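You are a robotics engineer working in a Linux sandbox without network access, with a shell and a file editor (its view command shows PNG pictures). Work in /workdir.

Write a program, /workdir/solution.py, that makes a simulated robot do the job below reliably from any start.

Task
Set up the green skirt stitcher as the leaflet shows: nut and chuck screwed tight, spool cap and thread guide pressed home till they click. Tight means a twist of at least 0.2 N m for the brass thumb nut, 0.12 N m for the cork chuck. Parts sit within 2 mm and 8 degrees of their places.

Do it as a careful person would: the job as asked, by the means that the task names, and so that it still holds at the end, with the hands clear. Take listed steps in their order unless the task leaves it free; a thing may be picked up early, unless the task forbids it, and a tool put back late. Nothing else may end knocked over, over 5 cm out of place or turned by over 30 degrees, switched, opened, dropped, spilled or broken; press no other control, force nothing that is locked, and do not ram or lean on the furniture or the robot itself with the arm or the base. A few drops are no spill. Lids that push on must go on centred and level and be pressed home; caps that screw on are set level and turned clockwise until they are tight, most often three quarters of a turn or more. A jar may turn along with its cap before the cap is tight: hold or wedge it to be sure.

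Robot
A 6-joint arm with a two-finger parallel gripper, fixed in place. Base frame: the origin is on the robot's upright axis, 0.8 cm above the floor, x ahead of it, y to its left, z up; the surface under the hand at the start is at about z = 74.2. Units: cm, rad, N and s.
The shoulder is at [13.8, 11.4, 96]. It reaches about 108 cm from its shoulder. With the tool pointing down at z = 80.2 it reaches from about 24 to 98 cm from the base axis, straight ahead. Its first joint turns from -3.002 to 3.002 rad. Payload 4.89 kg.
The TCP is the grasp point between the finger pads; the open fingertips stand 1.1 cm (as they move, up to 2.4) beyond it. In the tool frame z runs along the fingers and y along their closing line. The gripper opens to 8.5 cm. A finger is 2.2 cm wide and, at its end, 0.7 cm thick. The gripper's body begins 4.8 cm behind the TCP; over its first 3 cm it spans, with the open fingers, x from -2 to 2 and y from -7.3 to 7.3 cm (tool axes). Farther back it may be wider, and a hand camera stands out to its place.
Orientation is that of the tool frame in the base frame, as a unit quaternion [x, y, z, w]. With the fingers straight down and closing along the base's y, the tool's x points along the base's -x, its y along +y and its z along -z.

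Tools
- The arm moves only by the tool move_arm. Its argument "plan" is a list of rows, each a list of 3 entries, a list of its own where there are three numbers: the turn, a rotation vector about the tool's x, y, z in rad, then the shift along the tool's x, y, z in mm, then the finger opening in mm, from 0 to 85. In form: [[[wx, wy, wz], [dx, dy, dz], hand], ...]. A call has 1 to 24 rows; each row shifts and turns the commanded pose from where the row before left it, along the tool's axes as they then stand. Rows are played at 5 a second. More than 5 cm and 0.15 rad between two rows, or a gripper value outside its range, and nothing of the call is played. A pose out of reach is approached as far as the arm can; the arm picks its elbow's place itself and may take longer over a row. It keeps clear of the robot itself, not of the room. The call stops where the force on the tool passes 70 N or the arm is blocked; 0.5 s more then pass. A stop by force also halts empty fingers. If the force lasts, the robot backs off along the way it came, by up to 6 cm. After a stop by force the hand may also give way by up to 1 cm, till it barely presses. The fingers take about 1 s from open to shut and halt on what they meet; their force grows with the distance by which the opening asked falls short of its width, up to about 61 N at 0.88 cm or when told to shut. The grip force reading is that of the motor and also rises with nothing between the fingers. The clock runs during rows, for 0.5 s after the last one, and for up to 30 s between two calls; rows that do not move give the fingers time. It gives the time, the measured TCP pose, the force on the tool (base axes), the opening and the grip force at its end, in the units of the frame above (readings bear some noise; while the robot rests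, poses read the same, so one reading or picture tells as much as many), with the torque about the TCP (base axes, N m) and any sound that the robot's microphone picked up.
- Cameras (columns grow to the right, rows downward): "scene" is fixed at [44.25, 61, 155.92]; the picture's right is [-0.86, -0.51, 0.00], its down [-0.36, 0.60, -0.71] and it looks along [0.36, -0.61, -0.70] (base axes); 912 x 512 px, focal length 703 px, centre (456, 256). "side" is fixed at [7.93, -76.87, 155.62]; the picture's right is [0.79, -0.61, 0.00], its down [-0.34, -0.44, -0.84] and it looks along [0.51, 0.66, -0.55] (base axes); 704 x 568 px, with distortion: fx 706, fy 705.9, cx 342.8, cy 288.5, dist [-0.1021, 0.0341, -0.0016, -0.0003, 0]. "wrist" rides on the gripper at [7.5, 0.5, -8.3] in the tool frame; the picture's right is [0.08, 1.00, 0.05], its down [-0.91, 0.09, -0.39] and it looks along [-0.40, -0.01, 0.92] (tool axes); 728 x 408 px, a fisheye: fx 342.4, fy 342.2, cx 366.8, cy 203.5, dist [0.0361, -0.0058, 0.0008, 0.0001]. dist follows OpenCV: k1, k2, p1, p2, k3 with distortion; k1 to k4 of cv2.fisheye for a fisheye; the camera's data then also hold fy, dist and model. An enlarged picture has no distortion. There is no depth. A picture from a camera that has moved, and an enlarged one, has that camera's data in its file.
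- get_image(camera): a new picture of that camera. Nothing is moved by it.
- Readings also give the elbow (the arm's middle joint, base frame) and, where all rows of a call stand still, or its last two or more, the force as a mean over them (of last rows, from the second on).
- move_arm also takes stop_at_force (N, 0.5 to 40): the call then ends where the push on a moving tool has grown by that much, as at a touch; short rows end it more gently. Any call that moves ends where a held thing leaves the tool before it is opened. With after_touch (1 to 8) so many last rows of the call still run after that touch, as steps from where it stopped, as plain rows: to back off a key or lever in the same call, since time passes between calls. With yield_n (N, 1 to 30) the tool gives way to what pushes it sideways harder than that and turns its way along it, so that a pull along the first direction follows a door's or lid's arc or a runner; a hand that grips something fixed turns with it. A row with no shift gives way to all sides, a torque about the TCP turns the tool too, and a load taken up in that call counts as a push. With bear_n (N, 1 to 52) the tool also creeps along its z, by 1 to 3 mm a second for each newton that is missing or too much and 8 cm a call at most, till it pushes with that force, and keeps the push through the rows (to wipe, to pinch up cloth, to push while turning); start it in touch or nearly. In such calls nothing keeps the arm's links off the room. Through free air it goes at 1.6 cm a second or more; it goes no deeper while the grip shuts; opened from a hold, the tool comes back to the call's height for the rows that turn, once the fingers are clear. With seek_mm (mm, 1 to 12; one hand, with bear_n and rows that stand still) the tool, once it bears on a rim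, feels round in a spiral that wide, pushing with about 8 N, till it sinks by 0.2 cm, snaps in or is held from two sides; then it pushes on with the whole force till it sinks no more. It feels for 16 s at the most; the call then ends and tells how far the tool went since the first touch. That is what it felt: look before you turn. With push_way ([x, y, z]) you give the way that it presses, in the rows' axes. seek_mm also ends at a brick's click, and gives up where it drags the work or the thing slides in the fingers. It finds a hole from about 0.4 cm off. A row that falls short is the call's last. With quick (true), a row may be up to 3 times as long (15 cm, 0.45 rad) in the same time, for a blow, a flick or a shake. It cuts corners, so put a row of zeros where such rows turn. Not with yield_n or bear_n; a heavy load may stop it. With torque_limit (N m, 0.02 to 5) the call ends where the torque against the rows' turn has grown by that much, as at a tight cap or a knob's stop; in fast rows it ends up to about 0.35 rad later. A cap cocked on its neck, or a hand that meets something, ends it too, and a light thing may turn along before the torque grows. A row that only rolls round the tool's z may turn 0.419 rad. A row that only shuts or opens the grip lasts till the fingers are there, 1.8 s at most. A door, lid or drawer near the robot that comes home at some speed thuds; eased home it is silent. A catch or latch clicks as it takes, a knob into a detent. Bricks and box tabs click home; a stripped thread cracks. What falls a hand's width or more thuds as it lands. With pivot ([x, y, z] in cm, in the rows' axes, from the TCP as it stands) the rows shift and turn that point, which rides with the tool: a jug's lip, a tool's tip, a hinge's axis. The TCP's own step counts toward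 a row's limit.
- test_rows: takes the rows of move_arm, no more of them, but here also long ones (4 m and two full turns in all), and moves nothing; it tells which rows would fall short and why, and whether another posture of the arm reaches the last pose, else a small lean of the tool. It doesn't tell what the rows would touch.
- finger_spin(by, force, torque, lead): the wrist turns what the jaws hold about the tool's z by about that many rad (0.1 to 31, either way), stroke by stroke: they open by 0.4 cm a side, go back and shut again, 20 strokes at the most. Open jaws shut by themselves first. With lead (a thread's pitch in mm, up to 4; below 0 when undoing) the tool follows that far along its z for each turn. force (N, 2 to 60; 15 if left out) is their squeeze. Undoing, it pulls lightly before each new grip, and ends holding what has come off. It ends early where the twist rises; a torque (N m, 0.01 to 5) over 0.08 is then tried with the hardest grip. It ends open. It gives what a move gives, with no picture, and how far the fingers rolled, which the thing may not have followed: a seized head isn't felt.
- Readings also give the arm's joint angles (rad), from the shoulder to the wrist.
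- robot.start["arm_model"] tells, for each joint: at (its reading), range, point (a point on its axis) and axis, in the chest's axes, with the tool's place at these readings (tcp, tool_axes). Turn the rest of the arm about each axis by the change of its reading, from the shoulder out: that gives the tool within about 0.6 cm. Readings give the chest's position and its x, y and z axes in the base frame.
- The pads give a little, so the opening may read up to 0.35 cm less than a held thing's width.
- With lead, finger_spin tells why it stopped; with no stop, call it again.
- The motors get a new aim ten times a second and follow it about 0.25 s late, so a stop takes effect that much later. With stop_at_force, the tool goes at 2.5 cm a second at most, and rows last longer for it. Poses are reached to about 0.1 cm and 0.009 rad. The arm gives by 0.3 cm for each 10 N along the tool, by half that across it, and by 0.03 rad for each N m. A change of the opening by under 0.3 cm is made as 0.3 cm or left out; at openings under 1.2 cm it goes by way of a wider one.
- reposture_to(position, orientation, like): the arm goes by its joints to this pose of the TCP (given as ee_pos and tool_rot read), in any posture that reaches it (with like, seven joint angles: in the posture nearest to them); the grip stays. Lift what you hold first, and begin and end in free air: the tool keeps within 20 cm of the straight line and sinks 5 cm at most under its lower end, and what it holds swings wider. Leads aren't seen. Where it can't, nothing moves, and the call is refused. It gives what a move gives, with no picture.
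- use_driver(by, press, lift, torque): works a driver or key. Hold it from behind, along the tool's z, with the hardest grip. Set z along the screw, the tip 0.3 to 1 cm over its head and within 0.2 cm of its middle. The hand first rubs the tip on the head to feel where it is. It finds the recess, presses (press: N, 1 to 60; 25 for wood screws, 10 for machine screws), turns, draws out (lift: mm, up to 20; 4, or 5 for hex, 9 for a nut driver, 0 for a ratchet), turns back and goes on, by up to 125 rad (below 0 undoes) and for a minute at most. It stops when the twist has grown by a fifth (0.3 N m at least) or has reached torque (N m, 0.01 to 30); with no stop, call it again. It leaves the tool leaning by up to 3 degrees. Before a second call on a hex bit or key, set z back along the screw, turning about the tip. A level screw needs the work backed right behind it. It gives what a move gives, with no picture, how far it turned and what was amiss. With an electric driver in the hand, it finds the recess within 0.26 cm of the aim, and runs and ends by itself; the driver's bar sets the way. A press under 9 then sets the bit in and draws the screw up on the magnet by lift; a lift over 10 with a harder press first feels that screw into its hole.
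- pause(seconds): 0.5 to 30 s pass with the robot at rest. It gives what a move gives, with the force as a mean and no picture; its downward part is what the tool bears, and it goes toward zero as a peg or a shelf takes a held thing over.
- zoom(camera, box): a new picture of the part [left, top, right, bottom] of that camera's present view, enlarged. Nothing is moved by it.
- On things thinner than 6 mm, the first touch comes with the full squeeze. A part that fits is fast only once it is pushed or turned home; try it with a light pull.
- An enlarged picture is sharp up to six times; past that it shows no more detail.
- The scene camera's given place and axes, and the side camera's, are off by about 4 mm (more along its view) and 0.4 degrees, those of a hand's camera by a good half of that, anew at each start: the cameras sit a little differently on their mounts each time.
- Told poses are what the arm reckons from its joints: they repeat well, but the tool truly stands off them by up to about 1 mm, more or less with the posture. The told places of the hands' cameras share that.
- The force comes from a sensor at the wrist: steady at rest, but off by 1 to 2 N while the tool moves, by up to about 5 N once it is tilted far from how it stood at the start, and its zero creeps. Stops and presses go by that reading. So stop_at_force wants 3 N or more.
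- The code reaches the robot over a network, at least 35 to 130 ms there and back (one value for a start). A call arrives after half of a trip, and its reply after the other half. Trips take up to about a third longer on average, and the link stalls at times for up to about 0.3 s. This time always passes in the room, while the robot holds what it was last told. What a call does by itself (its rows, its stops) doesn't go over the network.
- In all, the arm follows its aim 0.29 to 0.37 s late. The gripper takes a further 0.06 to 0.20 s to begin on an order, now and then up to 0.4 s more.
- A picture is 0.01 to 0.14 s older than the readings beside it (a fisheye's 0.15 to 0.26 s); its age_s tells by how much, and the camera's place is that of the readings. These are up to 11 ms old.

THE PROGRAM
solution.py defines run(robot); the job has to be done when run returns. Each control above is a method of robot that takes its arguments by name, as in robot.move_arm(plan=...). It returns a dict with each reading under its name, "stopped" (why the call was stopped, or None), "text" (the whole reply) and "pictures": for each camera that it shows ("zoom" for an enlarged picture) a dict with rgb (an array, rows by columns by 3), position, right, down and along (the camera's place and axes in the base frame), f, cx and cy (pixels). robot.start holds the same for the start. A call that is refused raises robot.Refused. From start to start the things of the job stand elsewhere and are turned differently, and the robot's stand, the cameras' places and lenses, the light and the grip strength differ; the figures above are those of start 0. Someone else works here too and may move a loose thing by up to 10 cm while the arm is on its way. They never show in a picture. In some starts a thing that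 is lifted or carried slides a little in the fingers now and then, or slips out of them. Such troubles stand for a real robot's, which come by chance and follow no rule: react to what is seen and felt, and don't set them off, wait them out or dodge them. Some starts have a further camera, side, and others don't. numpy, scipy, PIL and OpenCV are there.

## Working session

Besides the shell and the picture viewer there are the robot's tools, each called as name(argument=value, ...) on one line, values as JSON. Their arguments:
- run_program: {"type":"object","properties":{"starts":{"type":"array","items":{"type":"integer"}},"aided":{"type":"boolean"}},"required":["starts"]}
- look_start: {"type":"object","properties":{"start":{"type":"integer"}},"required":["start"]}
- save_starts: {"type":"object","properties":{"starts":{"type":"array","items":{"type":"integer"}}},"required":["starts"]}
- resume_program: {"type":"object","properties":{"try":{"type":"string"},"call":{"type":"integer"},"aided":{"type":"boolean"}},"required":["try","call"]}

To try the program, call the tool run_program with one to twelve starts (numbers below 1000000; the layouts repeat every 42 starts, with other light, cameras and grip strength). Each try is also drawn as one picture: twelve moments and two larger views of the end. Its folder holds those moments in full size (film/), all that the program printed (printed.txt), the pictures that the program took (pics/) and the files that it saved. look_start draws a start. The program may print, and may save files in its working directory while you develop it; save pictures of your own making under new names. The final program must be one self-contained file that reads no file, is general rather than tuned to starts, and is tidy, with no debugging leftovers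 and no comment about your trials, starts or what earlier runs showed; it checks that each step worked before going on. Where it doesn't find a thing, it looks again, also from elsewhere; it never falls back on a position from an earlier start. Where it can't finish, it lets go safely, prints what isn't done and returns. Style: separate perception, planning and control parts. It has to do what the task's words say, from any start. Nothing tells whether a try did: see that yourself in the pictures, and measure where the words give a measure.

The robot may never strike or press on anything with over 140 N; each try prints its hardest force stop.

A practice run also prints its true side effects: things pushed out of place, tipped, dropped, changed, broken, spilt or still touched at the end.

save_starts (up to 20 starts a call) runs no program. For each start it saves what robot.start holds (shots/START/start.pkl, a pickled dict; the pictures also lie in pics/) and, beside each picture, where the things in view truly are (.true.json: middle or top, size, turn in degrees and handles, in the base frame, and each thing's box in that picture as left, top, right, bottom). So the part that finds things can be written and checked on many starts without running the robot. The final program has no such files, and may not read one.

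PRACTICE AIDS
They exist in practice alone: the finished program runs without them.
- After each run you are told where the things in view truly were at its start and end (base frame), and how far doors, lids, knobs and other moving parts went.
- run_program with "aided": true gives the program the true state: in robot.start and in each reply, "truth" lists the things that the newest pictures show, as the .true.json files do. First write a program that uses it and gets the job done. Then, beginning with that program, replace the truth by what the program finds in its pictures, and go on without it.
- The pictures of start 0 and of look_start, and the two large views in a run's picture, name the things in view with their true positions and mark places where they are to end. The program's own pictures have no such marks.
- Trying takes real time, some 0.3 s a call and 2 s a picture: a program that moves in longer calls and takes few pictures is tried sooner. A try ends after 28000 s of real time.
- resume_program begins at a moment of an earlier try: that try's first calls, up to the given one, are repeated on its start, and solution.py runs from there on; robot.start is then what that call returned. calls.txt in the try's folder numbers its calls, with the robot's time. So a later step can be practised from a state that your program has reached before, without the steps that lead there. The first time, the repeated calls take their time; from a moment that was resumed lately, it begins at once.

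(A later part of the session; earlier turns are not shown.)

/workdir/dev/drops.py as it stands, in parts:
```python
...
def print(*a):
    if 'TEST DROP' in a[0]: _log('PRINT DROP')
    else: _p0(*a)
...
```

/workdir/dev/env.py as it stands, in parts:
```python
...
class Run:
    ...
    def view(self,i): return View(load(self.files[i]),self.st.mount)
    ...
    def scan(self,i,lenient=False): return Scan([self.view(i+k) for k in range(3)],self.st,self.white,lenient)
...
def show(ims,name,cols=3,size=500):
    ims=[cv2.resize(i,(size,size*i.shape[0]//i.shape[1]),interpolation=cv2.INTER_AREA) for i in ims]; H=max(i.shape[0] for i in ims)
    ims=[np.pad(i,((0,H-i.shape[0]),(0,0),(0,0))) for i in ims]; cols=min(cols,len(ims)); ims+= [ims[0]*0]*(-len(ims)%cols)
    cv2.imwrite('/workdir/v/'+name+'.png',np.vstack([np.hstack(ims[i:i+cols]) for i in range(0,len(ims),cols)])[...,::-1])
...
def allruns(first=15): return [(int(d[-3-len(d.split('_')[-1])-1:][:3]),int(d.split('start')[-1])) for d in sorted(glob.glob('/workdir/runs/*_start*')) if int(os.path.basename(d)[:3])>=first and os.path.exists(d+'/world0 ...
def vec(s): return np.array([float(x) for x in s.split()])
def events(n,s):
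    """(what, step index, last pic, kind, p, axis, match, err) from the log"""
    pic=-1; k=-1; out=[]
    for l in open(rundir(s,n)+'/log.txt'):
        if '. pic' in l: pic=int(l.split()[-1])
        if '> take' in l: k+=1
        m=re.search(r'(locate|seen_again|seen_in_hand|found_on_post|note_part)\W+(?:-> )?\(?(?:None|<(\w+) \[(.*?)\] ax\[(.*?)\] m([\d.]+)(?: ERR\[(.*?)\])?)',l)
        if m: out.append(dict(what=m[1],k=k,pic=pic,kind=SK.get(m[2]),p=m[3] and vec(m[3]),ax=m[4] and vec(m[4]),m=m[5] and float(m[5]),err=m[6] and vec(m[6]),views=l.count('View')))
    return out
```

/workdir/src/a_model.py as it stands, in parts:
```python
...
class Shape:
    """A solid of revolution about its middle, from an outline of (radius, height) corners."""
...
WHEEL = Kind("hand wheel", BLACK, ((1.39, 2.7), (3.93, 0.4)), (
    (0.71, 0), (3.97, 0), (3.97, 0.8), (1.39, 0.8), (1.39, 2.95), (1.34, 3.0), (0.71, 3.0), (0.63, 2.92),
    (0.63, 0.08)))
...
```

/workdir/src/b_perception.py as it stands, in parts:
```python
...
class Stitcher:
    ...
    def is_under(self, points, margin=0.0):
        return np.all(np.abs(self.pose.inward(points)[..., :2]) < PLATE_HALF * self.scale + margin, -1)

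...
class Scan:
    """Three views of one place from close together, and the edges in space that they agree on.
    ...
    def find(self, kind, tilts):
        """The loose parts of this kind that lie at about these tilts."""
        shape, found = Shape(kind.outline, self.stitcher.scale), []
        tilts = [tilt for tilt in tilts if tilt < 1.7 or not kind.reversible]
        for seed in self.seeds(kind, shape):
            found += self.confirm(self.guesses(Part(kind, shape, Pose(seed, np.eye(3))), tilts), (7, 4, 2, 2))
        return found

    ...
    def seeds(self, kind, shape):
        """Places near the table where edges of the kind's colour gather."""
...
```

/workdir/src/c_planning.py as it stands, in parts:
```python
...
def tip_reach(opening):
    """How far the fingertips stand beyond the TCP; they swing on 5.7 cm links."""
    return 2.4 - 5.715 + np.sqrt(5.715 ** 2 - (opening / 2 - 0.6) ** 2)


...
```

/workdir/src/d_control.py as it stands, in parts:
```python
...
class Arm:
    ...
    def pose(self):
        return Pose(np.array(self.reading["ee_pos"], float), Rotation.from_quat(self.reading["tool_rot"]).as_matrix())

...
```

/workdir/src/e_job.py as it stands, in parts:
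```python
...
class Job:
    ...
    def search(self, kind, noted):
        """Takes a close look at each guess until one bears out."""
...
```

run_program(starts=[43,45,49,52], aided=true)

```text
start 43: the program ran to its end; ended at 1633 s after 1052 calls; force stops 0; side effects: none; picture: runs/024_start43/film.png
truly, at the start (base frame, cm): spool seat middle [66.5, 21.6, 76.2], turned -144.0 degrees; thread spool middle [68.8, 39.6, 78.4], turned 174.0 degrees; brass pillar middle [95.0, 18.6, 77.1], turned -45.0 degrees; tension disc middle [72.3, -1.2, 77.6], turned 90.0 degrees; tension disc middle [73.5, -7.3, 77.6], turned -78.0 degrees; tension buffer middle [57.8, 5.5, 76.3], turned -74.0 degrees; bronze ring middle [81.3, 45.9, 76.1], turned -123.0 degrees; hand wheel middle [94.0, 45.1, 77.1], turned -129.0 degrees; spool cap middle [84.5, 56.3, 76.4], turned 143.0 degrees; brass thumb nut middle [61.7, 14.5, 76.4], turned -137.0 degrees; thread guide middle [92.0, 10.2, 76.5], turned -68.0 degrees; cork chuck middle [96.3, 23.5, 77.0], turned -117.0 degrees
truly, at the end (base frame, cm): spool seat middle [82.2, 34.0, 77.7], turned -138.0 degrees; thread spool middle [82.2, 34.0, 80.9], turned 53.0 degrees; brass pillar middle [81.6, 27.4, 78.7], turned -35.0 degrees; tension disc middle [81.6, 27.4, 80.3], turned 165.0 degrees; tension disc middle [81.6, 27.4, 80.7], turned -159.0 degrees; tension buffer middle [81.6, 27.4, 81.5], turned -108.0 degrees; bronze ring middle [80.4, 14.7, 77.6], turned -167.0 degrees; hand wheel middle [80.3, 14.8, 79.5], turned -148.0 degrees; spool cap middle [82.2, 33.9, 84.3], turned -126.0 degrees; brass thumb nut middle [81.6, 27.4, 83.3], turned -132.0 degrees; thread guide middle [82.7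, 21.7, 80.3], turned -158.0 degrees; cork chuck middle [80.3, 14.7, 82.7], turned 106.0 degrees; parts board middle [79.9, -2.5, 76.9], turned -81.0 degrees; leaflet middle [114.6, 22.9, 88.9], turned -96.0 degrees
bronze ring: it is no longer in its place
tension disc: it is no longer in its place
tension disc: a move ended early (stopped in row 2: the held thing left the tool; the commanded pose is now th
tension disc: it is no longer in its place
tension disc: it is no longer in its place
The stitcher is set up.

start 45: the program ran to its end; ended at 2072 s after 1129 calls; force stops 0; side effects: launcher leaflet was pushed out of place; picture: runs/024_start45/film.png
truly, at the start (base frame, cm): spool seat middle [8.4, 74.1, 75.9], turned -4.0 degrees; thread spool middle [25.4, 52.0, 78.2], turned 88.0 degrees; brass pillar middle [64.3, 73.4, 76.9], turned 136.0 degrees; tension disc middle [64.1, 47.2, 77.4], turned -173.0 degrees; tension disc middle [70.6, 45.7, 77.4], turned -31.0 degrees; tension buffer middle [48.1, 72.2, 76.0], turned -89.0 degrees; bronze ring middle [34.9, 71.9, 75.8], turned 117.0 degrees; hand wheel middle [24.3, 68.7, 76.9], turned -117.0 degrees; spool cap middle [36.6, 34.7, 76.1], turned 121.0 degrees; brass thumb nut middle [43.3, 46.4, 76.1], turned 40.0 degrees; thread guide middle [44.3, 66.1, 76.2], turned 51.0 degrees; cork chuck middle [36.6, 65.2, 76.8], turned -145.0 degrees; guard thumb nut middle [-11.1, 58.3, 86.8], turned -6.0 degrees; orange wheel middle [-0.1, 53.7, 77.2], turned 2.0 degrees; wheel guard middle [-24.6, 59.7, 86.7], turned -6.0 degrees; orange wheel middle [-18.9, 59.1, 80.4], turned -6.0 degrees
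truly, at the end (base frame, cm): spool seat middle [32.4, 57.2, 77.5], turned -173.0 degrees; thread spool middle [32.3, 57.2, 80.9], turned 19.0 degrees; brass pillar middle [39.3, 56.4, 78.6], turned 26.0 degrees; tension disc middle [39.3, 56.5, 80.3], turned 151.0 degrees; tension disc middle [39.4, 56.5, 80.7], turned 119.0 degrees; tension buffer middle [39.4, 56.5, 81.6], turned -91.0 degrees; bronze ring middle [52.8, 55.0, 77.4], turned 85.0 degrees; hand wheel middle [43.0, 65.2, 77.8], turned -56.0 degrees; spool cap middle [32.4, 57.2, 84.5], turned -46.0 degrees; brass thumb nut middle [39.3, 56.5, 83.5], turned -119.0 degrees; thread guide middle [42.3, 78.2, 76.2], turned -99.0 degrees; cork chuck middle [36.6, 65.2, 76.8], turned -145.0 degrees; parts board middle [69.0, 53.9, 76.7], turned -13.0 degrees; leaflet middle [41.5, 90.9, 88.8], turned -4.0 degrees
STUCK TIME CAP
tension disc: the fingers did not close on the part
tension disc: the fingers did not close on the part
thread guide: the fingers did not close on the part
thread guide: the fingers did not close on the part
thread guide: the fingers did not close on the part
thread guide: the fingers did not close on the part
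thread guide: the fingers did not close on the part
thread guide: the fingers did not close on the part
thread guide: the fingers did not close on the part
STUCK TIME CAP
The stitcher is set up.

start 49: the program ran to its end; ended at 1289 s after 776 calls; force stops 0; side effects: stitcher pillar was dropped, not set down; picture: runs/024_start49/film.png
truly, at the start (base frame, cm): spool seat middle [81.2, 61.7, 75.9], turned 52.0 degrees; thread spool middle [62.3, 42.0, 78.1], turned -100.0 degrees; brass pillar middle [70.0, 21.9, 76.9], turned 107.0 degrees; tension disc middle [72.7, 14.3, 77.4], turned 106.0 degrees; tension disc middle [74.6, 8.4, 77.4], turned -58.0 degrees; tension buffer middle [83.9, 12.3, 76.8], turned -137.0 degrees; bronze ring middle [85.0, 43.3, 75.8], turned -97.0 degrees; hand wheel middle [72.4, 69.9, 76.9], turned 119.0 degrees; spool cap middle [51.8, 44.8, 76.2], turned 50.0 degrees; brass thumb nut middle [90.5, 26.5, 76.2], turned 68.0 degrees; thread guide middle [67.9, 30.8, 76.2], turned 0.0 degrees; cork chuck middle [64.4, 61.8, 76.8], turned 169.0 degrees
truly, at the end (base frame, cm): 
brass pillar: it is no longer in its place
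STUCK TIME CAP
The stitcher is set up.

start 52: the program ran to its end; ended at 1478 s after 964 calls; force stops 0; side effects: none; picture: runs/024_start52/film.png
truly, at the start (base frame, cm): spool seat middle [66.3, 31.6, 75.3], turned -129.0 degrees; thread spool middle [54.6, 66.2, 77.4], turned -65.0 degrees; brass pillar middle [88.3, 23.7, 76.3], turned -167.0 degrees; tension disc middle [64.6, 8.8, 76.7], turned -58.0 degrees; tension disc middle [66.2, 3.0, 76.7], turned 98.0 degrees; tension buffer middle [71.7, 10.7, 76.2], turned 129.0 degrees; bronze ring middle [88.1, 29.4, 75.2], turned -33.0 degrees; hand wheel middle [50.9, 52.9, 76.3], turned -12.0 degrees; spool cap middle [91.2, 34.3, 75.6], turned 75.0 degrees; brass thumb nut middle [70.7, 3.8, 76.3], turned -101.0 degrees; thread guide middle [80.8, 17.5, 75.6], turned -22.0 degrees; cork chuck middle [71.7, 64.3, 76.1], turned 1.0 degrees; rubber foot middle [53.5, -13.6, 76.1], turned 148.0 degrees; feather holder middle [59.8, -29.9, 76.1], turned -73.0 degrees; pink plume middle [66.3, -37.5, 81.2], turned -81.0 degrees; yellow disc middle [64.2, -7.6, 76.7], turned 74.0 degrees
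truly, at the end (base frame, cm): 
brass pillar: it is no longer in its place
tension disc: the fingers did not close on the part
tension disc: the fingers did not close on the part
tension disc: the fingers did not close on the part
tension disc: the fingers did not close on the part
tension disc: the fingers did not close on the part
The stitcher is set up.
```

```bash
cd /workdir && python dev/dig.py 24 | sed 's/\[[0-9]*s @\([0-9]*\) DROP\]/DROP@\1/g; s/ <thud[^>]*>//g; s/ <stopped in row [0-9]*: the held[^>]*>//g; s/tension disc: \|thread guide: //g; s/ free//g; s/the fingers did not close on the part/NOCLOSE/g' | cut -c1-900
```

```text
## 024_start43
   175s ring: loc0.66 G(lean0.0 w2.90) again0.70 T(c0.32 lean0.0) DROP@36 loc0.69 G(lean0.0 w2.90) again:NONE@40 [208s @40 bronze ring: it is no longer in its place] loc0.70 G(lean0.0 w2.90) again0.71 T(c0.18 lean0.0) hand0.76 post0.63 loc0.63
   243s pillar: loc0.69 G(lean0.2 w1.55) again0.69 T(c0.14 lean0.2) DROP@50 loc0.60 G(lean0.6 w1.55) again0.63 T(c1.54 lean1.0) hand0.76 post0.74 loc0.74
   302s seat: loc0.73 G(lean0.0 w4.25) again0.75 T(c0.14 lean0.0) DROP@60 loc0.78 G(lean0.0 w4.25) again0.78 T(c0.32 lean0.0) hand0.76 post0.65 loc0.65
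   371s wheel: loc0.62 G(lean0.4 w2.69) again0.60 T(c0.33 lean0.4) DROP@70 loc0.67 G(lean0.2 w2.69) again0.65 T(c0.14 lean0.2) hand0.63 hand0.36(ERR 0.02 0.03 0.03 180/0 @75) post0.60 loc0.60
   533s disc: loc0.74 G(lean0.0 w2.71) again0.71 T(c0.08 lean0.0) DROP@80 loc0.62(ERR -0.06 -0.   -0.06 0/180 @83) G(lean0.0 w2.71) again0.67(ERR -0.07 -0.01  0.03 0/180 @84) T(c0.08 lean0.0) hand0.77(ERR -0.01 -0.04  0.1  0/180 @85) post0.74 loc0.74
   598s spool: loc0.73 G(lean0.0 w3.67) again0.68 T(c0.08 lean0.0) DROP@90 loc0.55 G(lean0.8 w3.67) again0.59 T(c1.00 lean0.8) hand0.54 post0.56 loc0.56
   686s disc: loc0.70 G(lean0.0 w2.71) again0.66 T(c0.08 lean0.0) DROP@106 loc0.57 G(lean0.4 w2.71) again:NONE@116 [770s @116 it is no longer in its place] loc0.59 G(lean0.2 w2.71) again0.65 T(c0.28 lean0.3) [796s @120 a move ended early (stopped in row 2: the held thing left the tool; the commanded pose] loc0.53 G(lean0.6 w2.71) again:NONE@124 [818s @124 it is no longer in its place] loc0.60 G(lean0.6 w2.71) again:NONE@146 [978s @146 it is no longer in its place] loc0.54 G(lean0.4 w2.71) again0.48@150 T(c0.18 lean0.2) hand0.76 T(c0.19 lean0.3) hand0.76 post0.70(ERR -0.04  0.04  0.09 0/180 @153) loc0.70(ERR -0.04  0.04  0.09 0/180 @153)
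   1029s guide: loc0.66 G(lean0.0 w5.61) again0.71 loc0.70 G(lean0.0 w1.74) again0.70 loc0.64 G(lean0.8 w1.74) again0.67 T(c0.82 lean0.7) hand0.65 hand0.25@166(ERR 0.04 0.03 0.08 180/1 @166) post0.70 loc0.70 <snap  stopped in row 11: the force on the tool changed by as F[-0.6 -1.7  0.7]> post0.81
   1145s buffer: loc0.78 G(lean0.0 w1.74) again0.75 T(c0.08 lean0.0) DROP@172 loc0.74 G(lean0.2 w1.74) again0.70 T(c0.14 lean0.2) hand0.37 post0.68 loc0.68
   1218s chuck: loc0.67 G(lean0.2 w3.48) again0.70 T(c0.14 lean0.2) DROP@188 loc0.69 G(lean0.0 w2.61) again0.68 loc0.65 G(lean0.8 w3.48) again0.62 T(c1.03 lean0.8) hand0.68 hand0.48(ERR -0.03  0.02  0.06 180/0 @197) post0.79 loc0.79
   1336s nut: loc0.69 G(lean0.0 w2.57) again0.66 T(c0.08 lean0.0) DROP@202 post:NONE@203 post:NONE@204 loc0.51 G(lean0.8 w2.57) again0.54 T(c1.03 lean0.8) hand0.67 hand0.41(ERR 0.01 0.07 0.11 179/1 @230) post0.75 loc0.75
   1492s cap: loc0.79 G(lean0.4 w2.71) again0.73 T(c0.31 lean0.4) DROP@235 loc0.81 G(lean0.6 w2.71) again0.74 T(c0.62 lean0.6) hand0.63 hand0.26@246(ERR -0.01  0.08 -0.06 180/0 @246) post0.72 loc0.72 <snap F[-2.6 -2.1 11.9]> post0.85
    [1597s @248 The stitcher is set up.]
   mins {'loc': 0.51, 'again': 0.48, 'hand': 0.25, 'post': 0.56}
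## 024_start45
   185s ring: loc0.65 G(lean0.0 w3.10) again0.68 T(c0.32 lean0.0) DROP@36 loc0.66 G(lean0.0 w3.10) again0.67 T(c0.32 lean0.0) hand0.73 post0.57 loc0.57
   248s pillar: loc0.69 G(lean0.2 w1.65) again0.66 T(c0.14 lean0.2) DROP@46 loc0.54 G(lean0.8 w1.65) again0.45@50 T(c1.03 lean0.8) hand0.59(ERR -0.01 -0.03  0.04 1/180 @51) post0.62(ERR 0.03 0.06 0.02 0/180 @52) loc0.62(ERR 0.03 0.06 0.02 0/180 @52)
   319s seat: loc0.63 G(lean0.0 w4.54) again0.67 T(c0.36 lean0.0) DROP@56 loc0.64(ERR 0.08 0.05 0.06 0/180 @65) G(lean0.0 w4.54) again0.66(ERR 0.09 0.06 0.05 0/180 @66) T(c0.39 lean0.0) hand0.74(ERR  0.1  -0.02  0.04 0/180 @67) post0.61(ERR 0.01 0.01 0.09 0/180 @68) loc0.61(ERR 0.01 0.01 0.09 0/180 @68)
   469s wheel: loc0.61 G(lean0.0 w2.87) again0.60 T(c0.08 lean0.0) DROP@72 [993s @87 STUCK TIME CAP]
   1007s disc: loc0.65 G(lean0.0 w2.89) again0.64 T(c0.08 lean0.0) DROP@91 loc0.59 G(lean0.2 w2.89) again0.60 T(c0.14 lean0.2) hand0.71 post0.66 loc0.66
   1073s spool: loc0.63 G(lean0.0 w3.92) again0.60 T(c0.08 lean0.0) DROP@101 loc0.53 G(lean0.8 w3.92) again0.52 T(c1.05 lean0.8) hand0.56 post0.48@125 loc0.48@125
   1235s disc: loc0.64 G(lean0.0 w2.89) again0.67 T(c0.08 lean0.0) DROP@129 loc0.57 G(lean0.0 w2.89) again0.63 [1402s @151 NOCLOSE] loc0.61 G(lean0.0 w2.89) again0.67 [1420s @155 NOCLOSE] loc0.57 G(lean0.0 w2.89) again0.61 T(c0.08 lean0.0) hand0.67 post0.70 loc0.70
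   1458s guide: loc0.69 G(lean0.6 w5.98) again0.62 [1522s @171 NOCLOSE] loc0.76(ERR  0.02 -0.07  0.21 86/87 @174) G(lean0.6 w5.98) again0.67 [1556s @175 NOCLOSE] loc0.72 G(lean0.6 w5.98) again0.63 [1587s @179 NOCLOSE] loc0.73 G(lean0.6 w5.98) again0.58 [1614s @183 NOCLOSE] loc0.74 G(lean0.4 w5.98) again0.68 [1641s @187 NOCLOSE] loc0.76 G(lean0.0 w5.98) again0.77 [1665s @191 NOCLOSE] loc0.72 G(lean0.6 w5.98) again0.65 [1690s @195 NOCLOSE] [1983s @228 STUCK TIME CAP]
   1993s buffer: loc0.63 G(lean0.2 w1.86) again0.67 T(c0.14 lean0.2) DROP@232 loc0.64 G(lean0.2 w1.86) again0.65 T(c0.14 lean0.2) hand0.34@237 post0.65 loc0.65
   2051s nut: loc0.63 G(lean0.0 w2.74) again0.65 T(c0.08 lean0.0) DROP@242 loc0.69 G(lean0.8 w2.74) again0.58 loc0.57 G(lean0.8 w2.74) again0.55 T(c1.03 lean0.8) hand0.65 hand0.39(ERR  0.02  0.02 -0.09 180/0 @257) post0.71 loc0.71
   2172s cap: loc0.79 G(lean0.0 w2.89) again0.81 T(c0.08 lean0.0) DROP@262 loc0.65(ERR 0.06 0.05 0.29 180/180 @265) G(lean0.8 w2.89) again0.60 loc0.68 G(lean0.8 w2.89) again0.67 T(c1.10 lean0.8) hand0.75 hand0.39(ERR  0.03  0.12 -0.2  178/0 @271) post0.81 loc0.81 <snap F[-1.4  0.6 35.7]> post0.73
    [2301s @273 The stitcher is set up.]
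   mins {'loc': 0.48, 'again': 0.45, 'hand': 0.34, 'post': 0.48}
## 024_start49
   199s ring: loc0.68 G(lean0.0 w2.93) again0.60 T(c0.32 lean0.0) DROP@36 loc0.70(ERR  0.02  0.01 -0.22 0/0 @39) G(lean0.0 w2.93) again0.57 T(c0.19 lean0.0) hand0.75 post0.64 loc0.64
   255s pillar: loc0.67 G(lean0.0 w1.56) again:NONE@46 [271s @46 brass pillar: it is no longer in its place] loc0.56 G(lean0.8 w1.56) again0.59 T(c0.99 lean0.8) DROP@56 [748s @119 STUCK TIME CAP]
   752s seat: loc0.71 G(lean0.4 w4.30) again0.65 T(c0.38 lean0.4) DROP@123 loc0.74(ERR -0.02 -0.08  0.02 0/180 @126) G(lean0.4 w4.30) again0.63(ERR -0.09 -0.13  0.13 1/180 @127) T(c0.43 lean0.4) hand0.73(ERR -0.01 -0.   -0.03 0/180 @128) post0.58 loc0.58
   822s wheel: loc0.60 G(lean0.4 w2.72) again0.59 T(c0.32 lean0.4) DROP@133 loc0.54 G(lean0.0 w2.72) again0.45@137 T(c0.08 lean0.0) hand0.58 hand0.30@138 post0.60 loc0.60
   944s spool: loc0.63 G(lean0.0 w3.71) again0.58 T(c0.08 lean0.0) DROP@143 loc0.70 G(lean0.0 w3.71) again0.57 T(c0.08 lean0.0) hand0.58 post0.61 loc0.61
   1029s guide: loc0.57 G(lean0.8 w1.76) again0.62 T(c0.84 lean0.7) DROP@159 loc0.74 G(lean0.8 w1.37) again0.71 T(c0.22 lean0.3) hand0.72 hand0.24@164 post0.64 loc0.64 <snap F[-2.  -0.5 32.8]> post0.75
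   1126s chuck: loc0.65 G(lean0.0 w3.52) again0.60 T(c0.08 lean0.0) DROP@170 loc0.65 G(lean0.0 w3.52) again0.59 T(c0.08 lean0.0) hand0.69 hand0.47 post0.71 loc0.71
   1196s cap: loc0.85 G(lean0.0 w2.74) again0.54 T(c0.08 lean0.0) DROP@180 post:NONE@181 post:NONE@182 loc0.59 G(lean0.2 w2.74) again0.57 loc0.69 G(lean0.6 w2.74) again0.62 T(c1.73 lean1.0) hand0.60 hand0.36 post0.69 loc0.69 <snap F[-2.7 -1.1 10.7]> post0.83
    [1317s @193 The stitcher is set up.]
   mins {'loc': 0.54, 'again': 0.45, 'hand': 0.24, 'post': 0.58}
## 024_start52
   168s ring: loc0.74(ERR 0.04 0.2  0.19 0/0 @35) G(lean0.0 w2.82) again0.69 T(c0.32 lean0.0) DROP@36 loc0.71(ERR 0.1  0.21 0.04 0/0 @39) G(lean0.0 w2.82) again0.68 T(c0.32 lean0.0) hand0.75 post0.66 loc0.66
   231s pillar: loc0.68 G(lean0.0 w1.50) again0.67 T(c0.08 lean0.0) DROP@46 loc0.63 G(lean0.8 w1.50) again:NONE@50 [270s @50 brass pillar: it is no longer in its place] loc0.59 G(lean1.0 w1.50) again0.44@54(ERR 0.07 0.1  0.17 86/90 @54) T(c0.70 lean0.6) hand0.57(ERR -0.06  0.07  0.1  1/179 @55) post0.76 loc0.76
   315s seat: loc0.77 G(lean0.0 w4.14) again0.71 T(c0.29 lean0.0) DROP@60 loc0.61 G(lean0.0 w4.14) again0.59 T(c0.26 lean0.0) hand0.75 post0.66 loc0.66
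   398s wheel: loc0.69 G(lean0.0 w2.61) again0.61 T(c0.08 lean0.0) DROP@70 loc0.67 G(lean0.0 w2.61) again0.65 T(c0.08 lean0.0) hand0.62 hand0.33@75 post0.61 loc0.61
   523s disc: loc0.77 G(lean0.0 w2.63) again0.59 T(c0.08 lean0.0) DROP@80 loc0.68 G(lean0.0 w2.63) again0.68 [565s @84 NOCLOSE] loc0.68 G(lean0.0 w2.63) again0.67 [588s @88 NOCLOSE] loc0.68 G(lean0.0 w2.63) again0.72 [609s @92 NOCLOSE] loc0.68 G(lean0.4 w2.63) again0.55 [630s @96 NOCLOSE] loc0.69 G(lean0.0 w2.63) again0.58 [652s @100 NOCLOSE] loc0.65 G(lean0.0 w2.63) again0.56 T(c0.08 lean0.0) hand0.78 post0.76 loc0.76
   692s spool: loc0.80 G(lean0.0 w3.57) again0.69 T(c0.08 lean0.0) DROP@110 loc0.64 G(lean0.8 w3.57) again0.47@120 T(c0.98 lean0.8) hand0.32@121 SEEK hand0.59 post0.57 loc0.57
   804s disc: loc0.76 G(lean0.0 w2.63) again0.69 T(c0.08 lean0.0) DROP@127 loc0.70 G(lean0.0 w2.63) again0.73 T(c0.08 lean0.0) hand0.74 post0.75 loc0.75
   872s guide: loc0.65 G(lean0.6 w1.69) again0.44@137 T(c1.27 lean0.9) DROP@137 loc0.77 G(lean0.2 w1.69) again0.66 loc0.59 G(lean0.8 w1.69) again0.65 T(c0.88 lean0.7) hand0.70 hand0.22@146 post0.68 loc0.68 <snap F[-2.7 -1.3 11.4]> post0.81
   996s buffer: loc0.79 G(lean0.0 w1.69) again0.76 T(c0.08 lean0.0) DROP@152 loc0.79 G(lean0.0 w1.69) again0.76 T(c0.08 lean0.0) hand0.37 SEEK <stopped in row 4: it sank and bears again, or is held from t F[-0.1 -0.6  1.2]> hand0.58 post0.71 loc0.71
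   1069s chuck: loc0.65 G(lean0.2 w3.38) again0.67 T(c0.14 lean0.2) DROP@163 loc0.71 G(lean0.0 w3.38) again0.67 T(c0.08 lean0.0) hand0.73 hand0.53 post0.77 loc0.77
   1134s nut: loc0.72 G(lean0.0 w2.50) again0.71 T(c0.08 lean0.0) DROP@173 loc0.65 G(lean0.0 w2.50) again0.61 T(c0.08 lean0.0) hand0.65 hand0.25@178 post0.69 loc0.69
   1195s cap: loc0.81 G(lean0.2 w2.63) again0.61 T(c0.14 lean0.2) DROP@183 loc0.69 G(lean0.8 w2.63) again0.59 loc0.65 G(lean0.8 w2.63) again0.54 loc0.71 G(lean0.8 w2.63) again0.57 loc0.71 G(lean0.8 w2.63) again0.65 T(c1.21 lean0.8) hand0.86 hand0.21@200 post0.93 loc0.93 <snap F[-0.9 -0.9 14.6]> post0.80
    [1381s @202 The stitcher is set up.]
   mins {'loc': 0.57, 'again': 0.44, 'hand': 0.21, 'post': 0.57}
```

```bash
cd /workdir/dev && export OMP_NUM_THREADS=1 && awk '/pic 170$/,/pic 172$/' /workdir/runs/024_start45/log.txt | grep -v "\. pic\|move 1  " | cut -c1-200 | head -14; grep -A1 "close_on 5.98" /workdir/runs/024_start45/log.txt | grep move | cut -c1-150;  grep -B4 "did not close" /workdir/runs/024_start52/log.txt | grep "move" | cut -c1-150; cat > p.py <<'E'
from env import *
R=Run(24,45); R2=Run(24,52); R3=Run(24,49); print(R.st.table,R.st.scale,R2.st.table,R2.st.values[2])
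show([R.view(i).rgb for i in (168,171,191,73,76,79)]+[R2.view(i).rgb for i in (84,92,104)]+[R3.view(i).rgb for i in (43,46,52)],'a',4,330)
E
python p.py
```

```text
1504   < locate (<guide [39.22 78.34 76.26] ax[-1.    0.05  0.07] m0.69 ERR[0.02 0.04 0.06] tilt 86/86>, (View, View, View))
1508   = grasp  -> (Pose([39.17 77.2  77.72] z[ 0.03  0.56 -0.83] x[0.04 0.82 0.56]), 7.08, Grip(<guide [ 0.12 -0.    1.85] ax[ 0. -1.  0.] m1.00> w5.98))
1515   . move 22  t 1248.5 [39.14, 77.23, 91.37] F [1.1, 0.7, -1.4] Tz 0.11 w 7.13 0.0 j6 2.616   
1516   . move 5  t 1250.3 [39.14, 77.25, 80.75] F [1.2, 0.1, -1.2] Tz 0.13 w 7.13 0.0 j6 2.615   
1518   = seen_again  -> <guide [39.22 78.29 76.36] ax[-1.    0.05  0.07] m0.62 ERR[ 0.02 -0.01  0.16] tilt 86/86>
1519   . move 3 {'stop_at_force': 6.0} t 1253.2 [39.2, 77.09, 80.14] F [1.3, 0.6, -1.2] Tz 0.14 w 7.13 0.0 j6 2.613   
1519   > lower 2.32
1520    . move 11 {'stop_at_force': 6.0} t 1256.2 [39.18, 77.06, 77.81] F [1.3, 1.0, -1.4] Tz 0.12 w 7.13 0.0 j6 2.613   
1520   < lower 0.00
1520   > close_on 5.98
1522    . move 2  t 1257.9 [39.19, 77.08, 77.87] F [1.7, 0.2, -0.6] Tz 0.15 w 5.43 0.6 j6 2.613   
1522   PRINT thread guide: the fingers did not close on the part
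1522   > free_hand 
1523    . move 2  t 1259.5 [39.18, 77.08, 77.86] F [1.3, 0.5, -1.5] Tz 0.13 w 6.51 0.1 j6 2.613   
1522    . move 2  t 1257.9 [39.19, 77.08, 77.87] F [1.7, 0.2, -0.6] Tz 0.15 w 5.43 0.6 j6 2.613   
1556    . move 2  t 1297.8 [39.49, 78.56, 77.73] F [0.9, 0.2, -1.4] Tz 0.11 w 5.43 0.1 j6 2.25   
1587    . move 2  t 1333.7 [40.02, 78.47, 77.77] F [0.6, 0.2, -1.1] Tz 0.08 w 5.43 0.1 j6 2.208   
1614    . move 2  t 1368.8 [40.12, 77.42, 77.75] F [1.8, 0.4, -1.0] Tz 0.16 w 5.43 0.1 j6 2.819   
1641    . move 2  t 1403.3 [40.51, 77.52, 77.64] F [1.0, 0.4, -0.3] Tz 0.06 w 5.48 0.2 j6 -0.295   
1665    . move 2  t 1432.7 [41.2, 77.53, 77.39] F [0.4, -0.4, 1.9] Tz 0.0 w 5.39 0.6 j6 -0.401   
1690    . move 2  t 1466.0 [41.76, 77.09, 77.79] F [1.5, 0.2, -0.9] Tz 0.14 w 5.39 0.0 j6 2.695   
 564    . move 4 {'stop_at_force': 6.0} t 574.1 [68.67, 15.32, 77.4] F [0.0, -0.3, -0.5] Tz 0.02 w 3.81 0.1 j6 1.314   
 565    . move 2  t 575.8 [68.7, 15.32, 77.64] F [0.1, -1.1, 4.1] Tz -0.02 w 2.07 1.5 j6 1.316   
 587    . move 4 {'stop_at_force': 6.0} t 600.2 [68.81, 14.96, 77.5] F [-0.1, -0.5, -0.3] Tz 0.02 w 3.71 0.1 j6 1.3   
 588    . move 2  t 601.9 [68.82, 14.97, 77.65] F [-0.5, -0.5, 3.3] Tz 0.0 w 2.04 0.1 j6 1.3   
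 607    . move 5 {'stop_at_force': 6.0} t 626.1 [68.67, 15.66, 77.35] F [0.2, 0.1, 0.2] Tz 0.01 w 3.77 0.2 j6 1.321   
 609    . move 2  t 627.8 [68.68, 15.68, 77.63] F [-1.2, 0.3, 6.0] Tz -0.02 w 2.07 1.7 j6 1.323   
 629    . move 4 {'stop_at_force': 6.0} t 652.8 [68.98, 14.78, 77.65] F [-0.2, -1.0, -0.1] Tz -0.03 w 3.77 0.1 j6 1.405   
 630    . move 2  t 654.3 [69.01, 14.72, 77.86] F [-0.8, -2.7, 3.9] Tz -0.05 w 2.11 1.1 j6 1.403   
 650    . move 4 {'stop_at_force': 6.0} t 679.3 [68.99, 15.69, 77.38] F [0.3, -0.2, -0.1] Tz 0.02 w 3.81 0.1 j6 -1.553   
 652    . move 2  t 681.0 [68.98, 15.67, 77.64] F [-1.4, -0.2, 6.7] Tz -0.01 w 2.01 1.0 j6 -1.562   
75.40173740990069 1.0318195564347916 74.92066999821317 76.42436861450437
```

View /workdir/v/a.png

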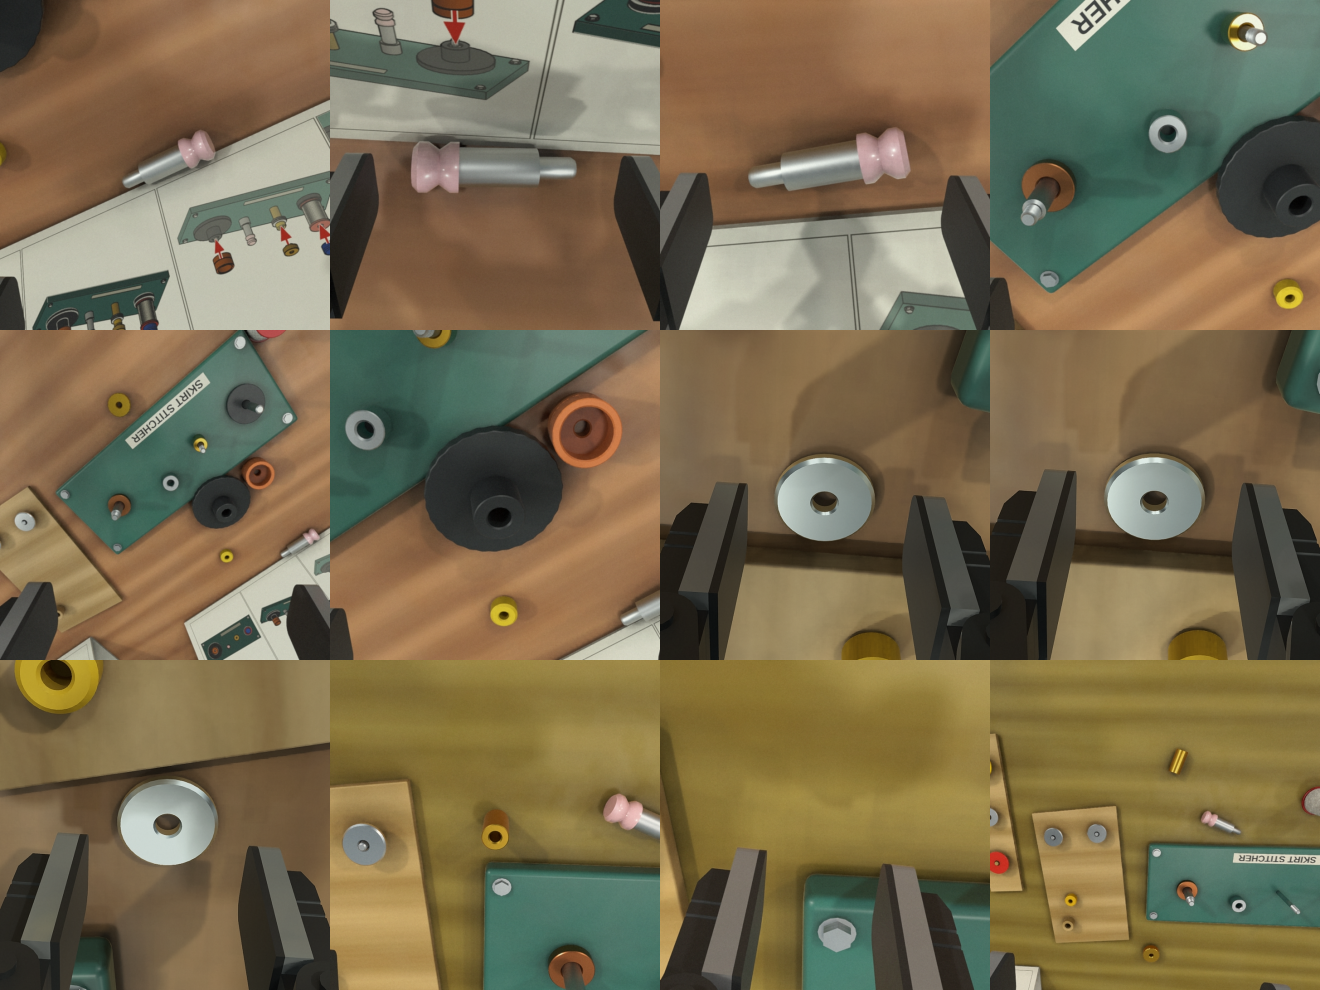

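```bash
cd /workdir/dev && export OMP_NUM_THREADS=1 && cat > p.py <<'E'
from env import *
import time
np.set_printoptions(legacy='1.25',precision=2)
for n,s in allruns():
    R=Run(n,s); L=open(R.d+'/log.txt').read().split('\n'); g=None
    for i,l in enumerate(L):
        if '= grasp' in l: g=l
        if '= seen_again' in l: a=l
        if '> close_on' in l and g and len(l.split())==4:
            w=float(l.split()[-1]); kind=re.search(r'Grip\(<(\w+)',g)[1]; m=re.search(r'\[(.*?)\] F \[(.*?)\].* w (\S+) (\S+)',L[i+1]); b=[x for x in L[i-4:i] if '. move' in x][-1]; zb=float(re.search(r' t \S+ \[(.*?)\]',b)[1].split(',')[2])
            p=vec(re.search(r'<\w+ \[(.*?)\]',a)[1]); e=re.search(r'ERR\[(.*?)\]',a); ez=vec(e[1])[2] if e else 0; lean=np.arccos(min(1,-vec(re.search(r' z\[(.*?)\]',g)[1])[2]))
            h=p[2]-ez-R.st.table
            if kind=='guide' and w>4: print('guide',n,s,'w',w,'got',m[3],m[4],'lean %.1f'%lean)
            if kind=='disc' and (h<1.5 or R.st.is_under(p)):
                low=zb-tip_reach(w)*np.cos(lean)-1.1*np.sin(lean)
                print('disc',n,s,'w',w,'got',m[3],m[4],'lean %.1f'%lean,'h %.2f ez %.2f tip-bottom %.2f rise %.2f'%(h,ez,low-(p[2]-ez-.2*R.st.scale),float(m[1].split(',')[2])-zb),'Fz',m[2].split(',')[2])
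R=Run(24,45)
for i in (73,79):
    sc=R.scan(i); t=time.time(); shape=Shape(WHEEL.outline,R.st.scale); seeds=list(sc.seeds(WHEEL,shape))
    print(i,len(seeds),[(q.pose.p,q.pose.axis,round(q.match,2)) for q in sc.find(WHEEL,Scan.ANY_TILT)],time.time()-t)
E
python p.py
```

```text
guide 17 2 w 6.24 got 6.24 41.3 lean 0.0
disc 22 42 w 2.82 got 2.72 38.9 lean 0.4 h 1.02 ez -0.07 tip-bottom -0.92 rise 0.10 Fz  4.9
guide 22 48 w 5.4 got 4.72 0.1 lean 0.2
guide 22 56 w 5.84 got 5.92 27.7 lean 0.2
disc 22 61 w 2.74 got 2.24 1.1 lean 0.0 h 0.15 ez 0.12 tip-bottom 0.25 rise 0.18 Fz  4.0
disc 22 61 w 2.74 got 2.72 21.6 lean 0.0 h 0.15 ez 0.05 tip-bottom 0.05 rise 0.01 Fz  0.2
disc 22 61 w 2.74 got 2.21 0.1 lean 0.4 h 0.15 ez -0.02 tip-bottom -0.03 rise 0.10 Fz  3.5
disc 22 61 w 2.74 got 2.11 0.6 lean 0.4 h 0.15 ez 0.05 tip-bottom -0.05 rise 0.10 Fz  3.7
disc 22 61 w 2.74 got 2.11 0.0 lean 0.4 h 0.15 ez -0.03 tip-bottom 0.02 rise 0.04 Fz  2.4
disc 22 61 w 2.74 got 2.18 0.0 lean 0.4 h 0.15 ez 0.03 tip-bottom 0.10 rise 0.01 Fz  1.6
disc 22 61 w 2.74 got 2.11 0.3 lean 0.4 h 0.15 ez -0.02 tip-bottom 0.06 rise 0.02 Fz  2.2
disc 24 43 w 2.71 got 2.63 37.5 lean 0.0 h 0.93 ez 0.03 tip-bottom -0.08 rise 0.15 Fz  2.3
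disc 24 43 w 2.71 got 2.49 30.1 lean 0.2 h 1.95 ez 0.00 tip-bottom -0.36 rise 0.21 Fz  4.1
disc 24 43 w 2.71 got 2.63 37.0 lean 0.4 h 1.92 ez 0.00 tip-bottom -0.21 rise 0.05 Fz  3.1
guide 24 43 w 5.61 got 5.63 47.7 lean 0.0
disc 24 45 w 2.89 got 2.79 41.5 lean 0.2 h 1.00 ez 0.06 tip-bottom -0.10 rise 0.12 Fz  3.5
disc 24 45 w 2.89 got 2.29 0.2 lean 0.0 h 0.20 ez 0.02 tip-bottom 0.11 rise 0.33 Fz  1.4
disc 24 45 w 2.89 got 2.31 0.2 lean 0.0 h 0.20 ez 0.04 tip-bottom 0.14 rise 0.27 Fz  7.7
disc 24 45 w 2.89 got 2.84 39.9 lean 0.0 h 0.20 ez 0.07 tip-bottom 0.06 rise 0.00 Fz  0.9
guide 24 45 w 5.98 got 5.43 0.6 lean 0.6
guide 24 45 w 5.98 got 5.43 0.1 lean 0.6
guide 24 45 w 5.98 got 5.43 0.1 lean 0.6
guide 24 45 w 5.98 got 5.43 0.1 lean 0.6
guide 24 45 w 5.98 got 5.48 0.2 lean 0.4
guide 24 45 w 5.98 got 5.39 0.6 lean 0.0
guide 24 45 w 5.98 got 5.39 0.0 lean 0.6
disc 24 52 w 2.63 got 2.07 1.5 lean 0.0 h 0.28 ez 0.00 tip-bottom 0.03 rise 0.24 Fz  4.1
disc 24 52 w 2.63 got 2.04 0.1 lean 0.0 h 0.32 ez 0.00 tip-bottom 0.09 rise 0.15 Fz  3.3
disc 24 52 w 2.63 got 2.07 1.7 lean 0.0 h 0.27 ez 0.00 tip-bottom -0.01 rise 0.28 Fz  6.0
disc 24 52 w 2.63 got 2.11 1.1 lean 0.4 h 0.24 ez 0.00 tip-bottom 0.08 rise 0.21 Fz  3.9
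disc 24 52 w 2.63 got 2.01 1.0 lean 0.0 h 0.24 ez 0.00 tip-bottom 0.05 rise 0.26 Fz  6.7
disc 24 52 w 2.63 got 2.65 39.5 lean 0.0 h 0.17 ez 0.00 tip-bottom 0.02 rise 0.01 Fz  -0.8
disc 24 52 w 2.63 got 2.65 38.6 lean 0.0 h 0.99 ez 0.00 tip-bottom -0.15 rise 0.08 Fz  2.6
73 14 [(array([42.98, 65.27, 77.9 ]), array([0.03, 0.23, 0.97]), 0.45), (array([42.99, 65.26, 77.97]), array([0.02, 0.22, 0.98]), 0.46), (array([42.99, 65.26, 77.96]), array([0.02, 0.22, 0.98]), 0.46), (array([42.98, 65.27, 77.88]), array([0.03, 0.24, 0.97]), 0.45), (array([42.98, 65.27, 77.88]), array([0.03, 0.24, 0.97]), 0.45)] 38.898423194885254
79 12 [(array([43.02, 65.26, 77.86]), array([0.03, 0.24, 0.97]), 0.57), (array([43.02, 65.26, 77.85]), array([0.03, 0.24, 0.97]), 0.57), (array([43.02, 65.26, 77.86]), array([0.03, 0.24, 0.97]), 0.57), (array([43.02, 65.26, 77.87]), array([0.03, 0.24, 0.97]), 0.57), (array([43.02, 65.26, 77.85]), array([0.03, 0.24, 0.97]), 0.56)] 38.10004162788391
```

View /workdir/runs/024_start45/film.png

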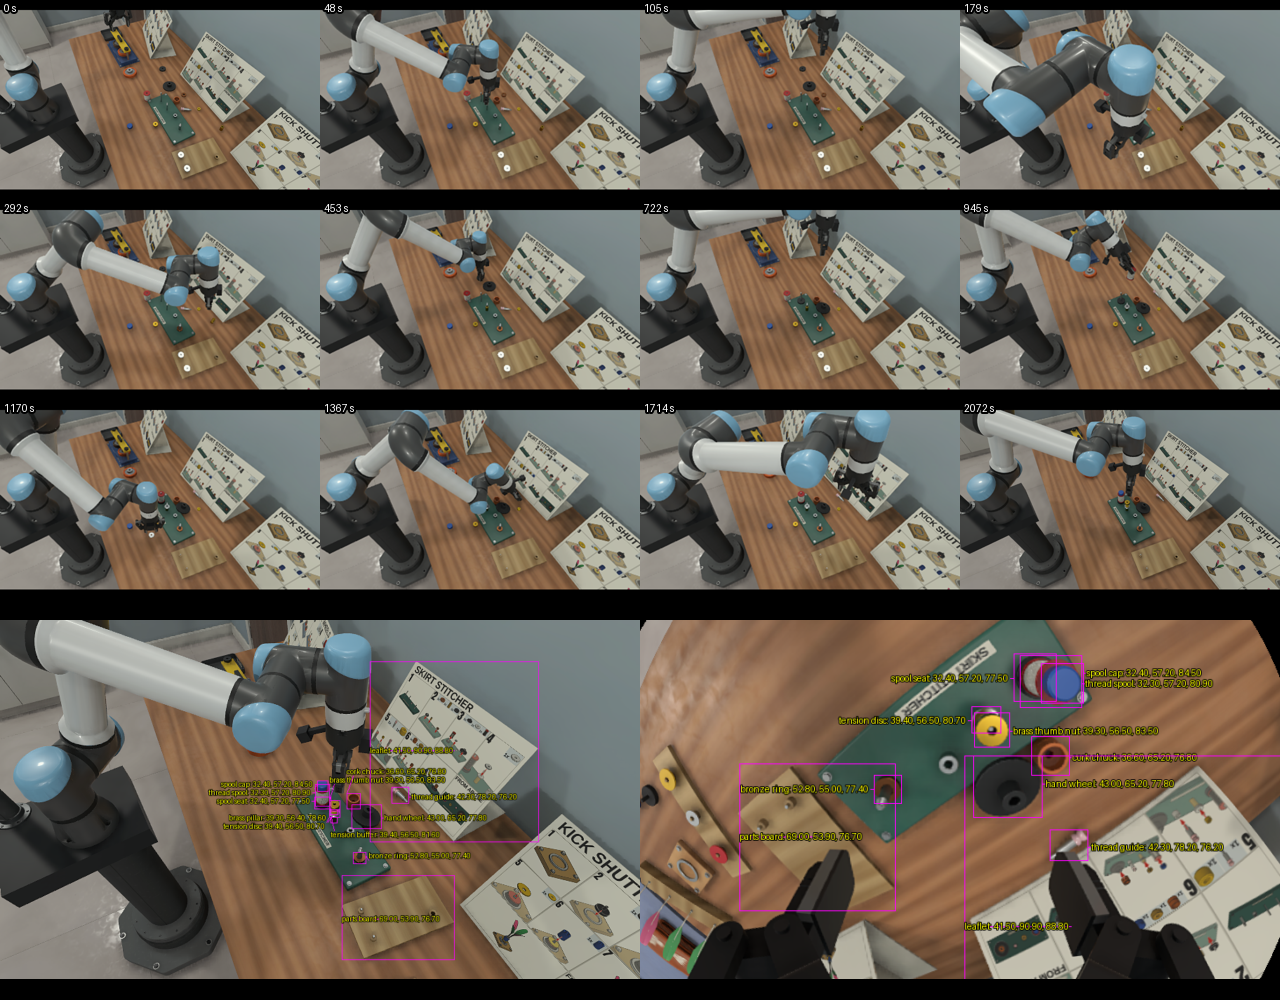

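```bash
cd /workdir/dev && export OMP_NUM_THREADS=1 && awk '/take spool seat/,/take hand wheel/' /workdir/runs/024_start45/log.txt | grep -v "move 1  \|lower\|close_on" | cut -c1-125 | sed 's/Tz.*j6//; s/{.*}//' | head -44; cat > p.py <<'E'
from env import *
R=Run(24,45)
F=[cv2.imread(f)[...,::-1][:260,300:620] for f in sorted(glob.glob(R.d+'/film/*'))[4:7]]
show(F+[R.view(i).rgb for i in (53,57,60,63,66)],'a',4,330)
E
python p.py
```

```text
 319  > take spool seat
 319   > locate spool seat
 320    . move 2  t 345.5 [38.31, 54.79, 89.45] F [2.5, 0.7, -2.0]  -0.22   
 322    . move 14  t 349.1 [7.81, 73.08, 93.09] F [-0.3, 0.8, 0.4]  0.01   
 323    . pic 53
 325    . pic 54
 327    . pic 55
 330   < locate (<seat [ 8.44 74.18 75.96] ax[-0. -0.  1.] m0.63 ERR[0.04 0.08 0.06] tilt 0/0>, (View, View, View))
 331   = grasp  -> (Pose([ 8.44 74.18 77.71] z[ 0.  0. -1.] x[-0.21 -0.98  0.  ]), 5.64, Grip(<seat [0.   0.   1.75] ax[ 0.  
 333   . move 4  t 360.0 [8.4, 74.18, 81.42] F [-0.2, 0.2, 0.5]  0.005   
 335   . pic 56
 335   = seen_again  -> <seat [ 8.44 74.18 75.94] ax[-0.  0.  1.] m0.67 ERR[0.04 0.08 0.04] tilt 0/0>
 335   . move 3  t 363.9 [8.41, 74.15, 79.44] F [0.1, 0.8, 0.8]  -0.005   
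 337    . move 8  t 366.2 [8.47, 74.11, 77.72] F [0.0, 0.6, 0.3]  -0.005   
 338    . move 2  t 368.0 [8.47, 74.11, 77.73] F [0.2, 0.4, 0.7]  -0.005   
 338   > thread Placing(c0.36 Pose([32.39 57.13 80.16] z[-0.  0. -1.] x[-0.67 -0.74  0.  ]) rise8.3 True) spool seat
 339    . move 3  t 369.4 [8.44, 74.14, 89.34] F [-0.8, 0.4, 0.3]  -0.005   
 342    . move 9  t 372.0 [20.78, 67.65, 89.63] F [-0.1, 0.6, 0.5]  0.035   
 343    . move 3  t 373.4 [24.41, 65.02, 89.57] F [0.0, 1.3, 0.3]  0.047   
 344    . move 3  t 375.1 [24.39, 65.04, 89.58] F [-0.2, 0.9, 0.3]  0.047   
 344   PRINT DROP
 344   > free_hand 
 344    . move 2  t 376.5 [24.39, 65.04, 89.58] F [-0.1, 1.1, 0.6]  0.047   
 345    . move 2  t 377.6 [24.42, 65.05, 92.61] F [-0.1, 0.8, -0.3]  0.047   
 345   > locate spool seat
 347    . pic 57
 350    . pic 58
 352    . pic 59
 373    . move 7  t 397.8 [20.44, 58.46, 111.7] F [-0.4, 0.7, 0.5]  0.007   
 374    . pic 60
 375    . move 2  t 400.4 [20.17, 64.71, 111.54] F [0.1, 0.4, 0.5]  0.051   
 377    . pic 61
 377    . move 2  t 403.0 [25.7, 61.89, 111.48] F [-0.7, 0.6, 0.2]  -0.044   
 379    . pic 62
 422    . move 10  t 429.4 [13.93, 66.86, 93.31] F [-0.2, 0.5, 0.8]  0.012   
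 424    . pic 63
 426    . pic 64
 428    . pic 65
 436   < locate (<seat [14.88 67.95 75.96] ax[-0.  0.  1.] m0.64 ERR[0.08 0.05 0.06] tilt 0/180>, (View, View, View))
 437   = grasp  -> (Pose([14.88 67.95 77.71] z[ 0.  0. -1.] x[-0.32 -0.95  0.  ]), 5.64, Grip(<seat [0.   0.   1.75] ax[-0.  
 441   . move 4  t 444.8 [14.83, 67.93, 81.4] F [-0.3, 1.1, 0.2]  -0.002   
 443   . pic 66
 443   = seen_again  -> <seat [14.89 67.96 75.95] ax[0.   0.01 1.  ] m0.66 ERR[0.09 0.06 0.05] tilt 0/180>
 444   . move 3  t 448.6 [14.9, 67.98, 79.44] F [-0.8, 0.8, 0.4]  -0.003   
```

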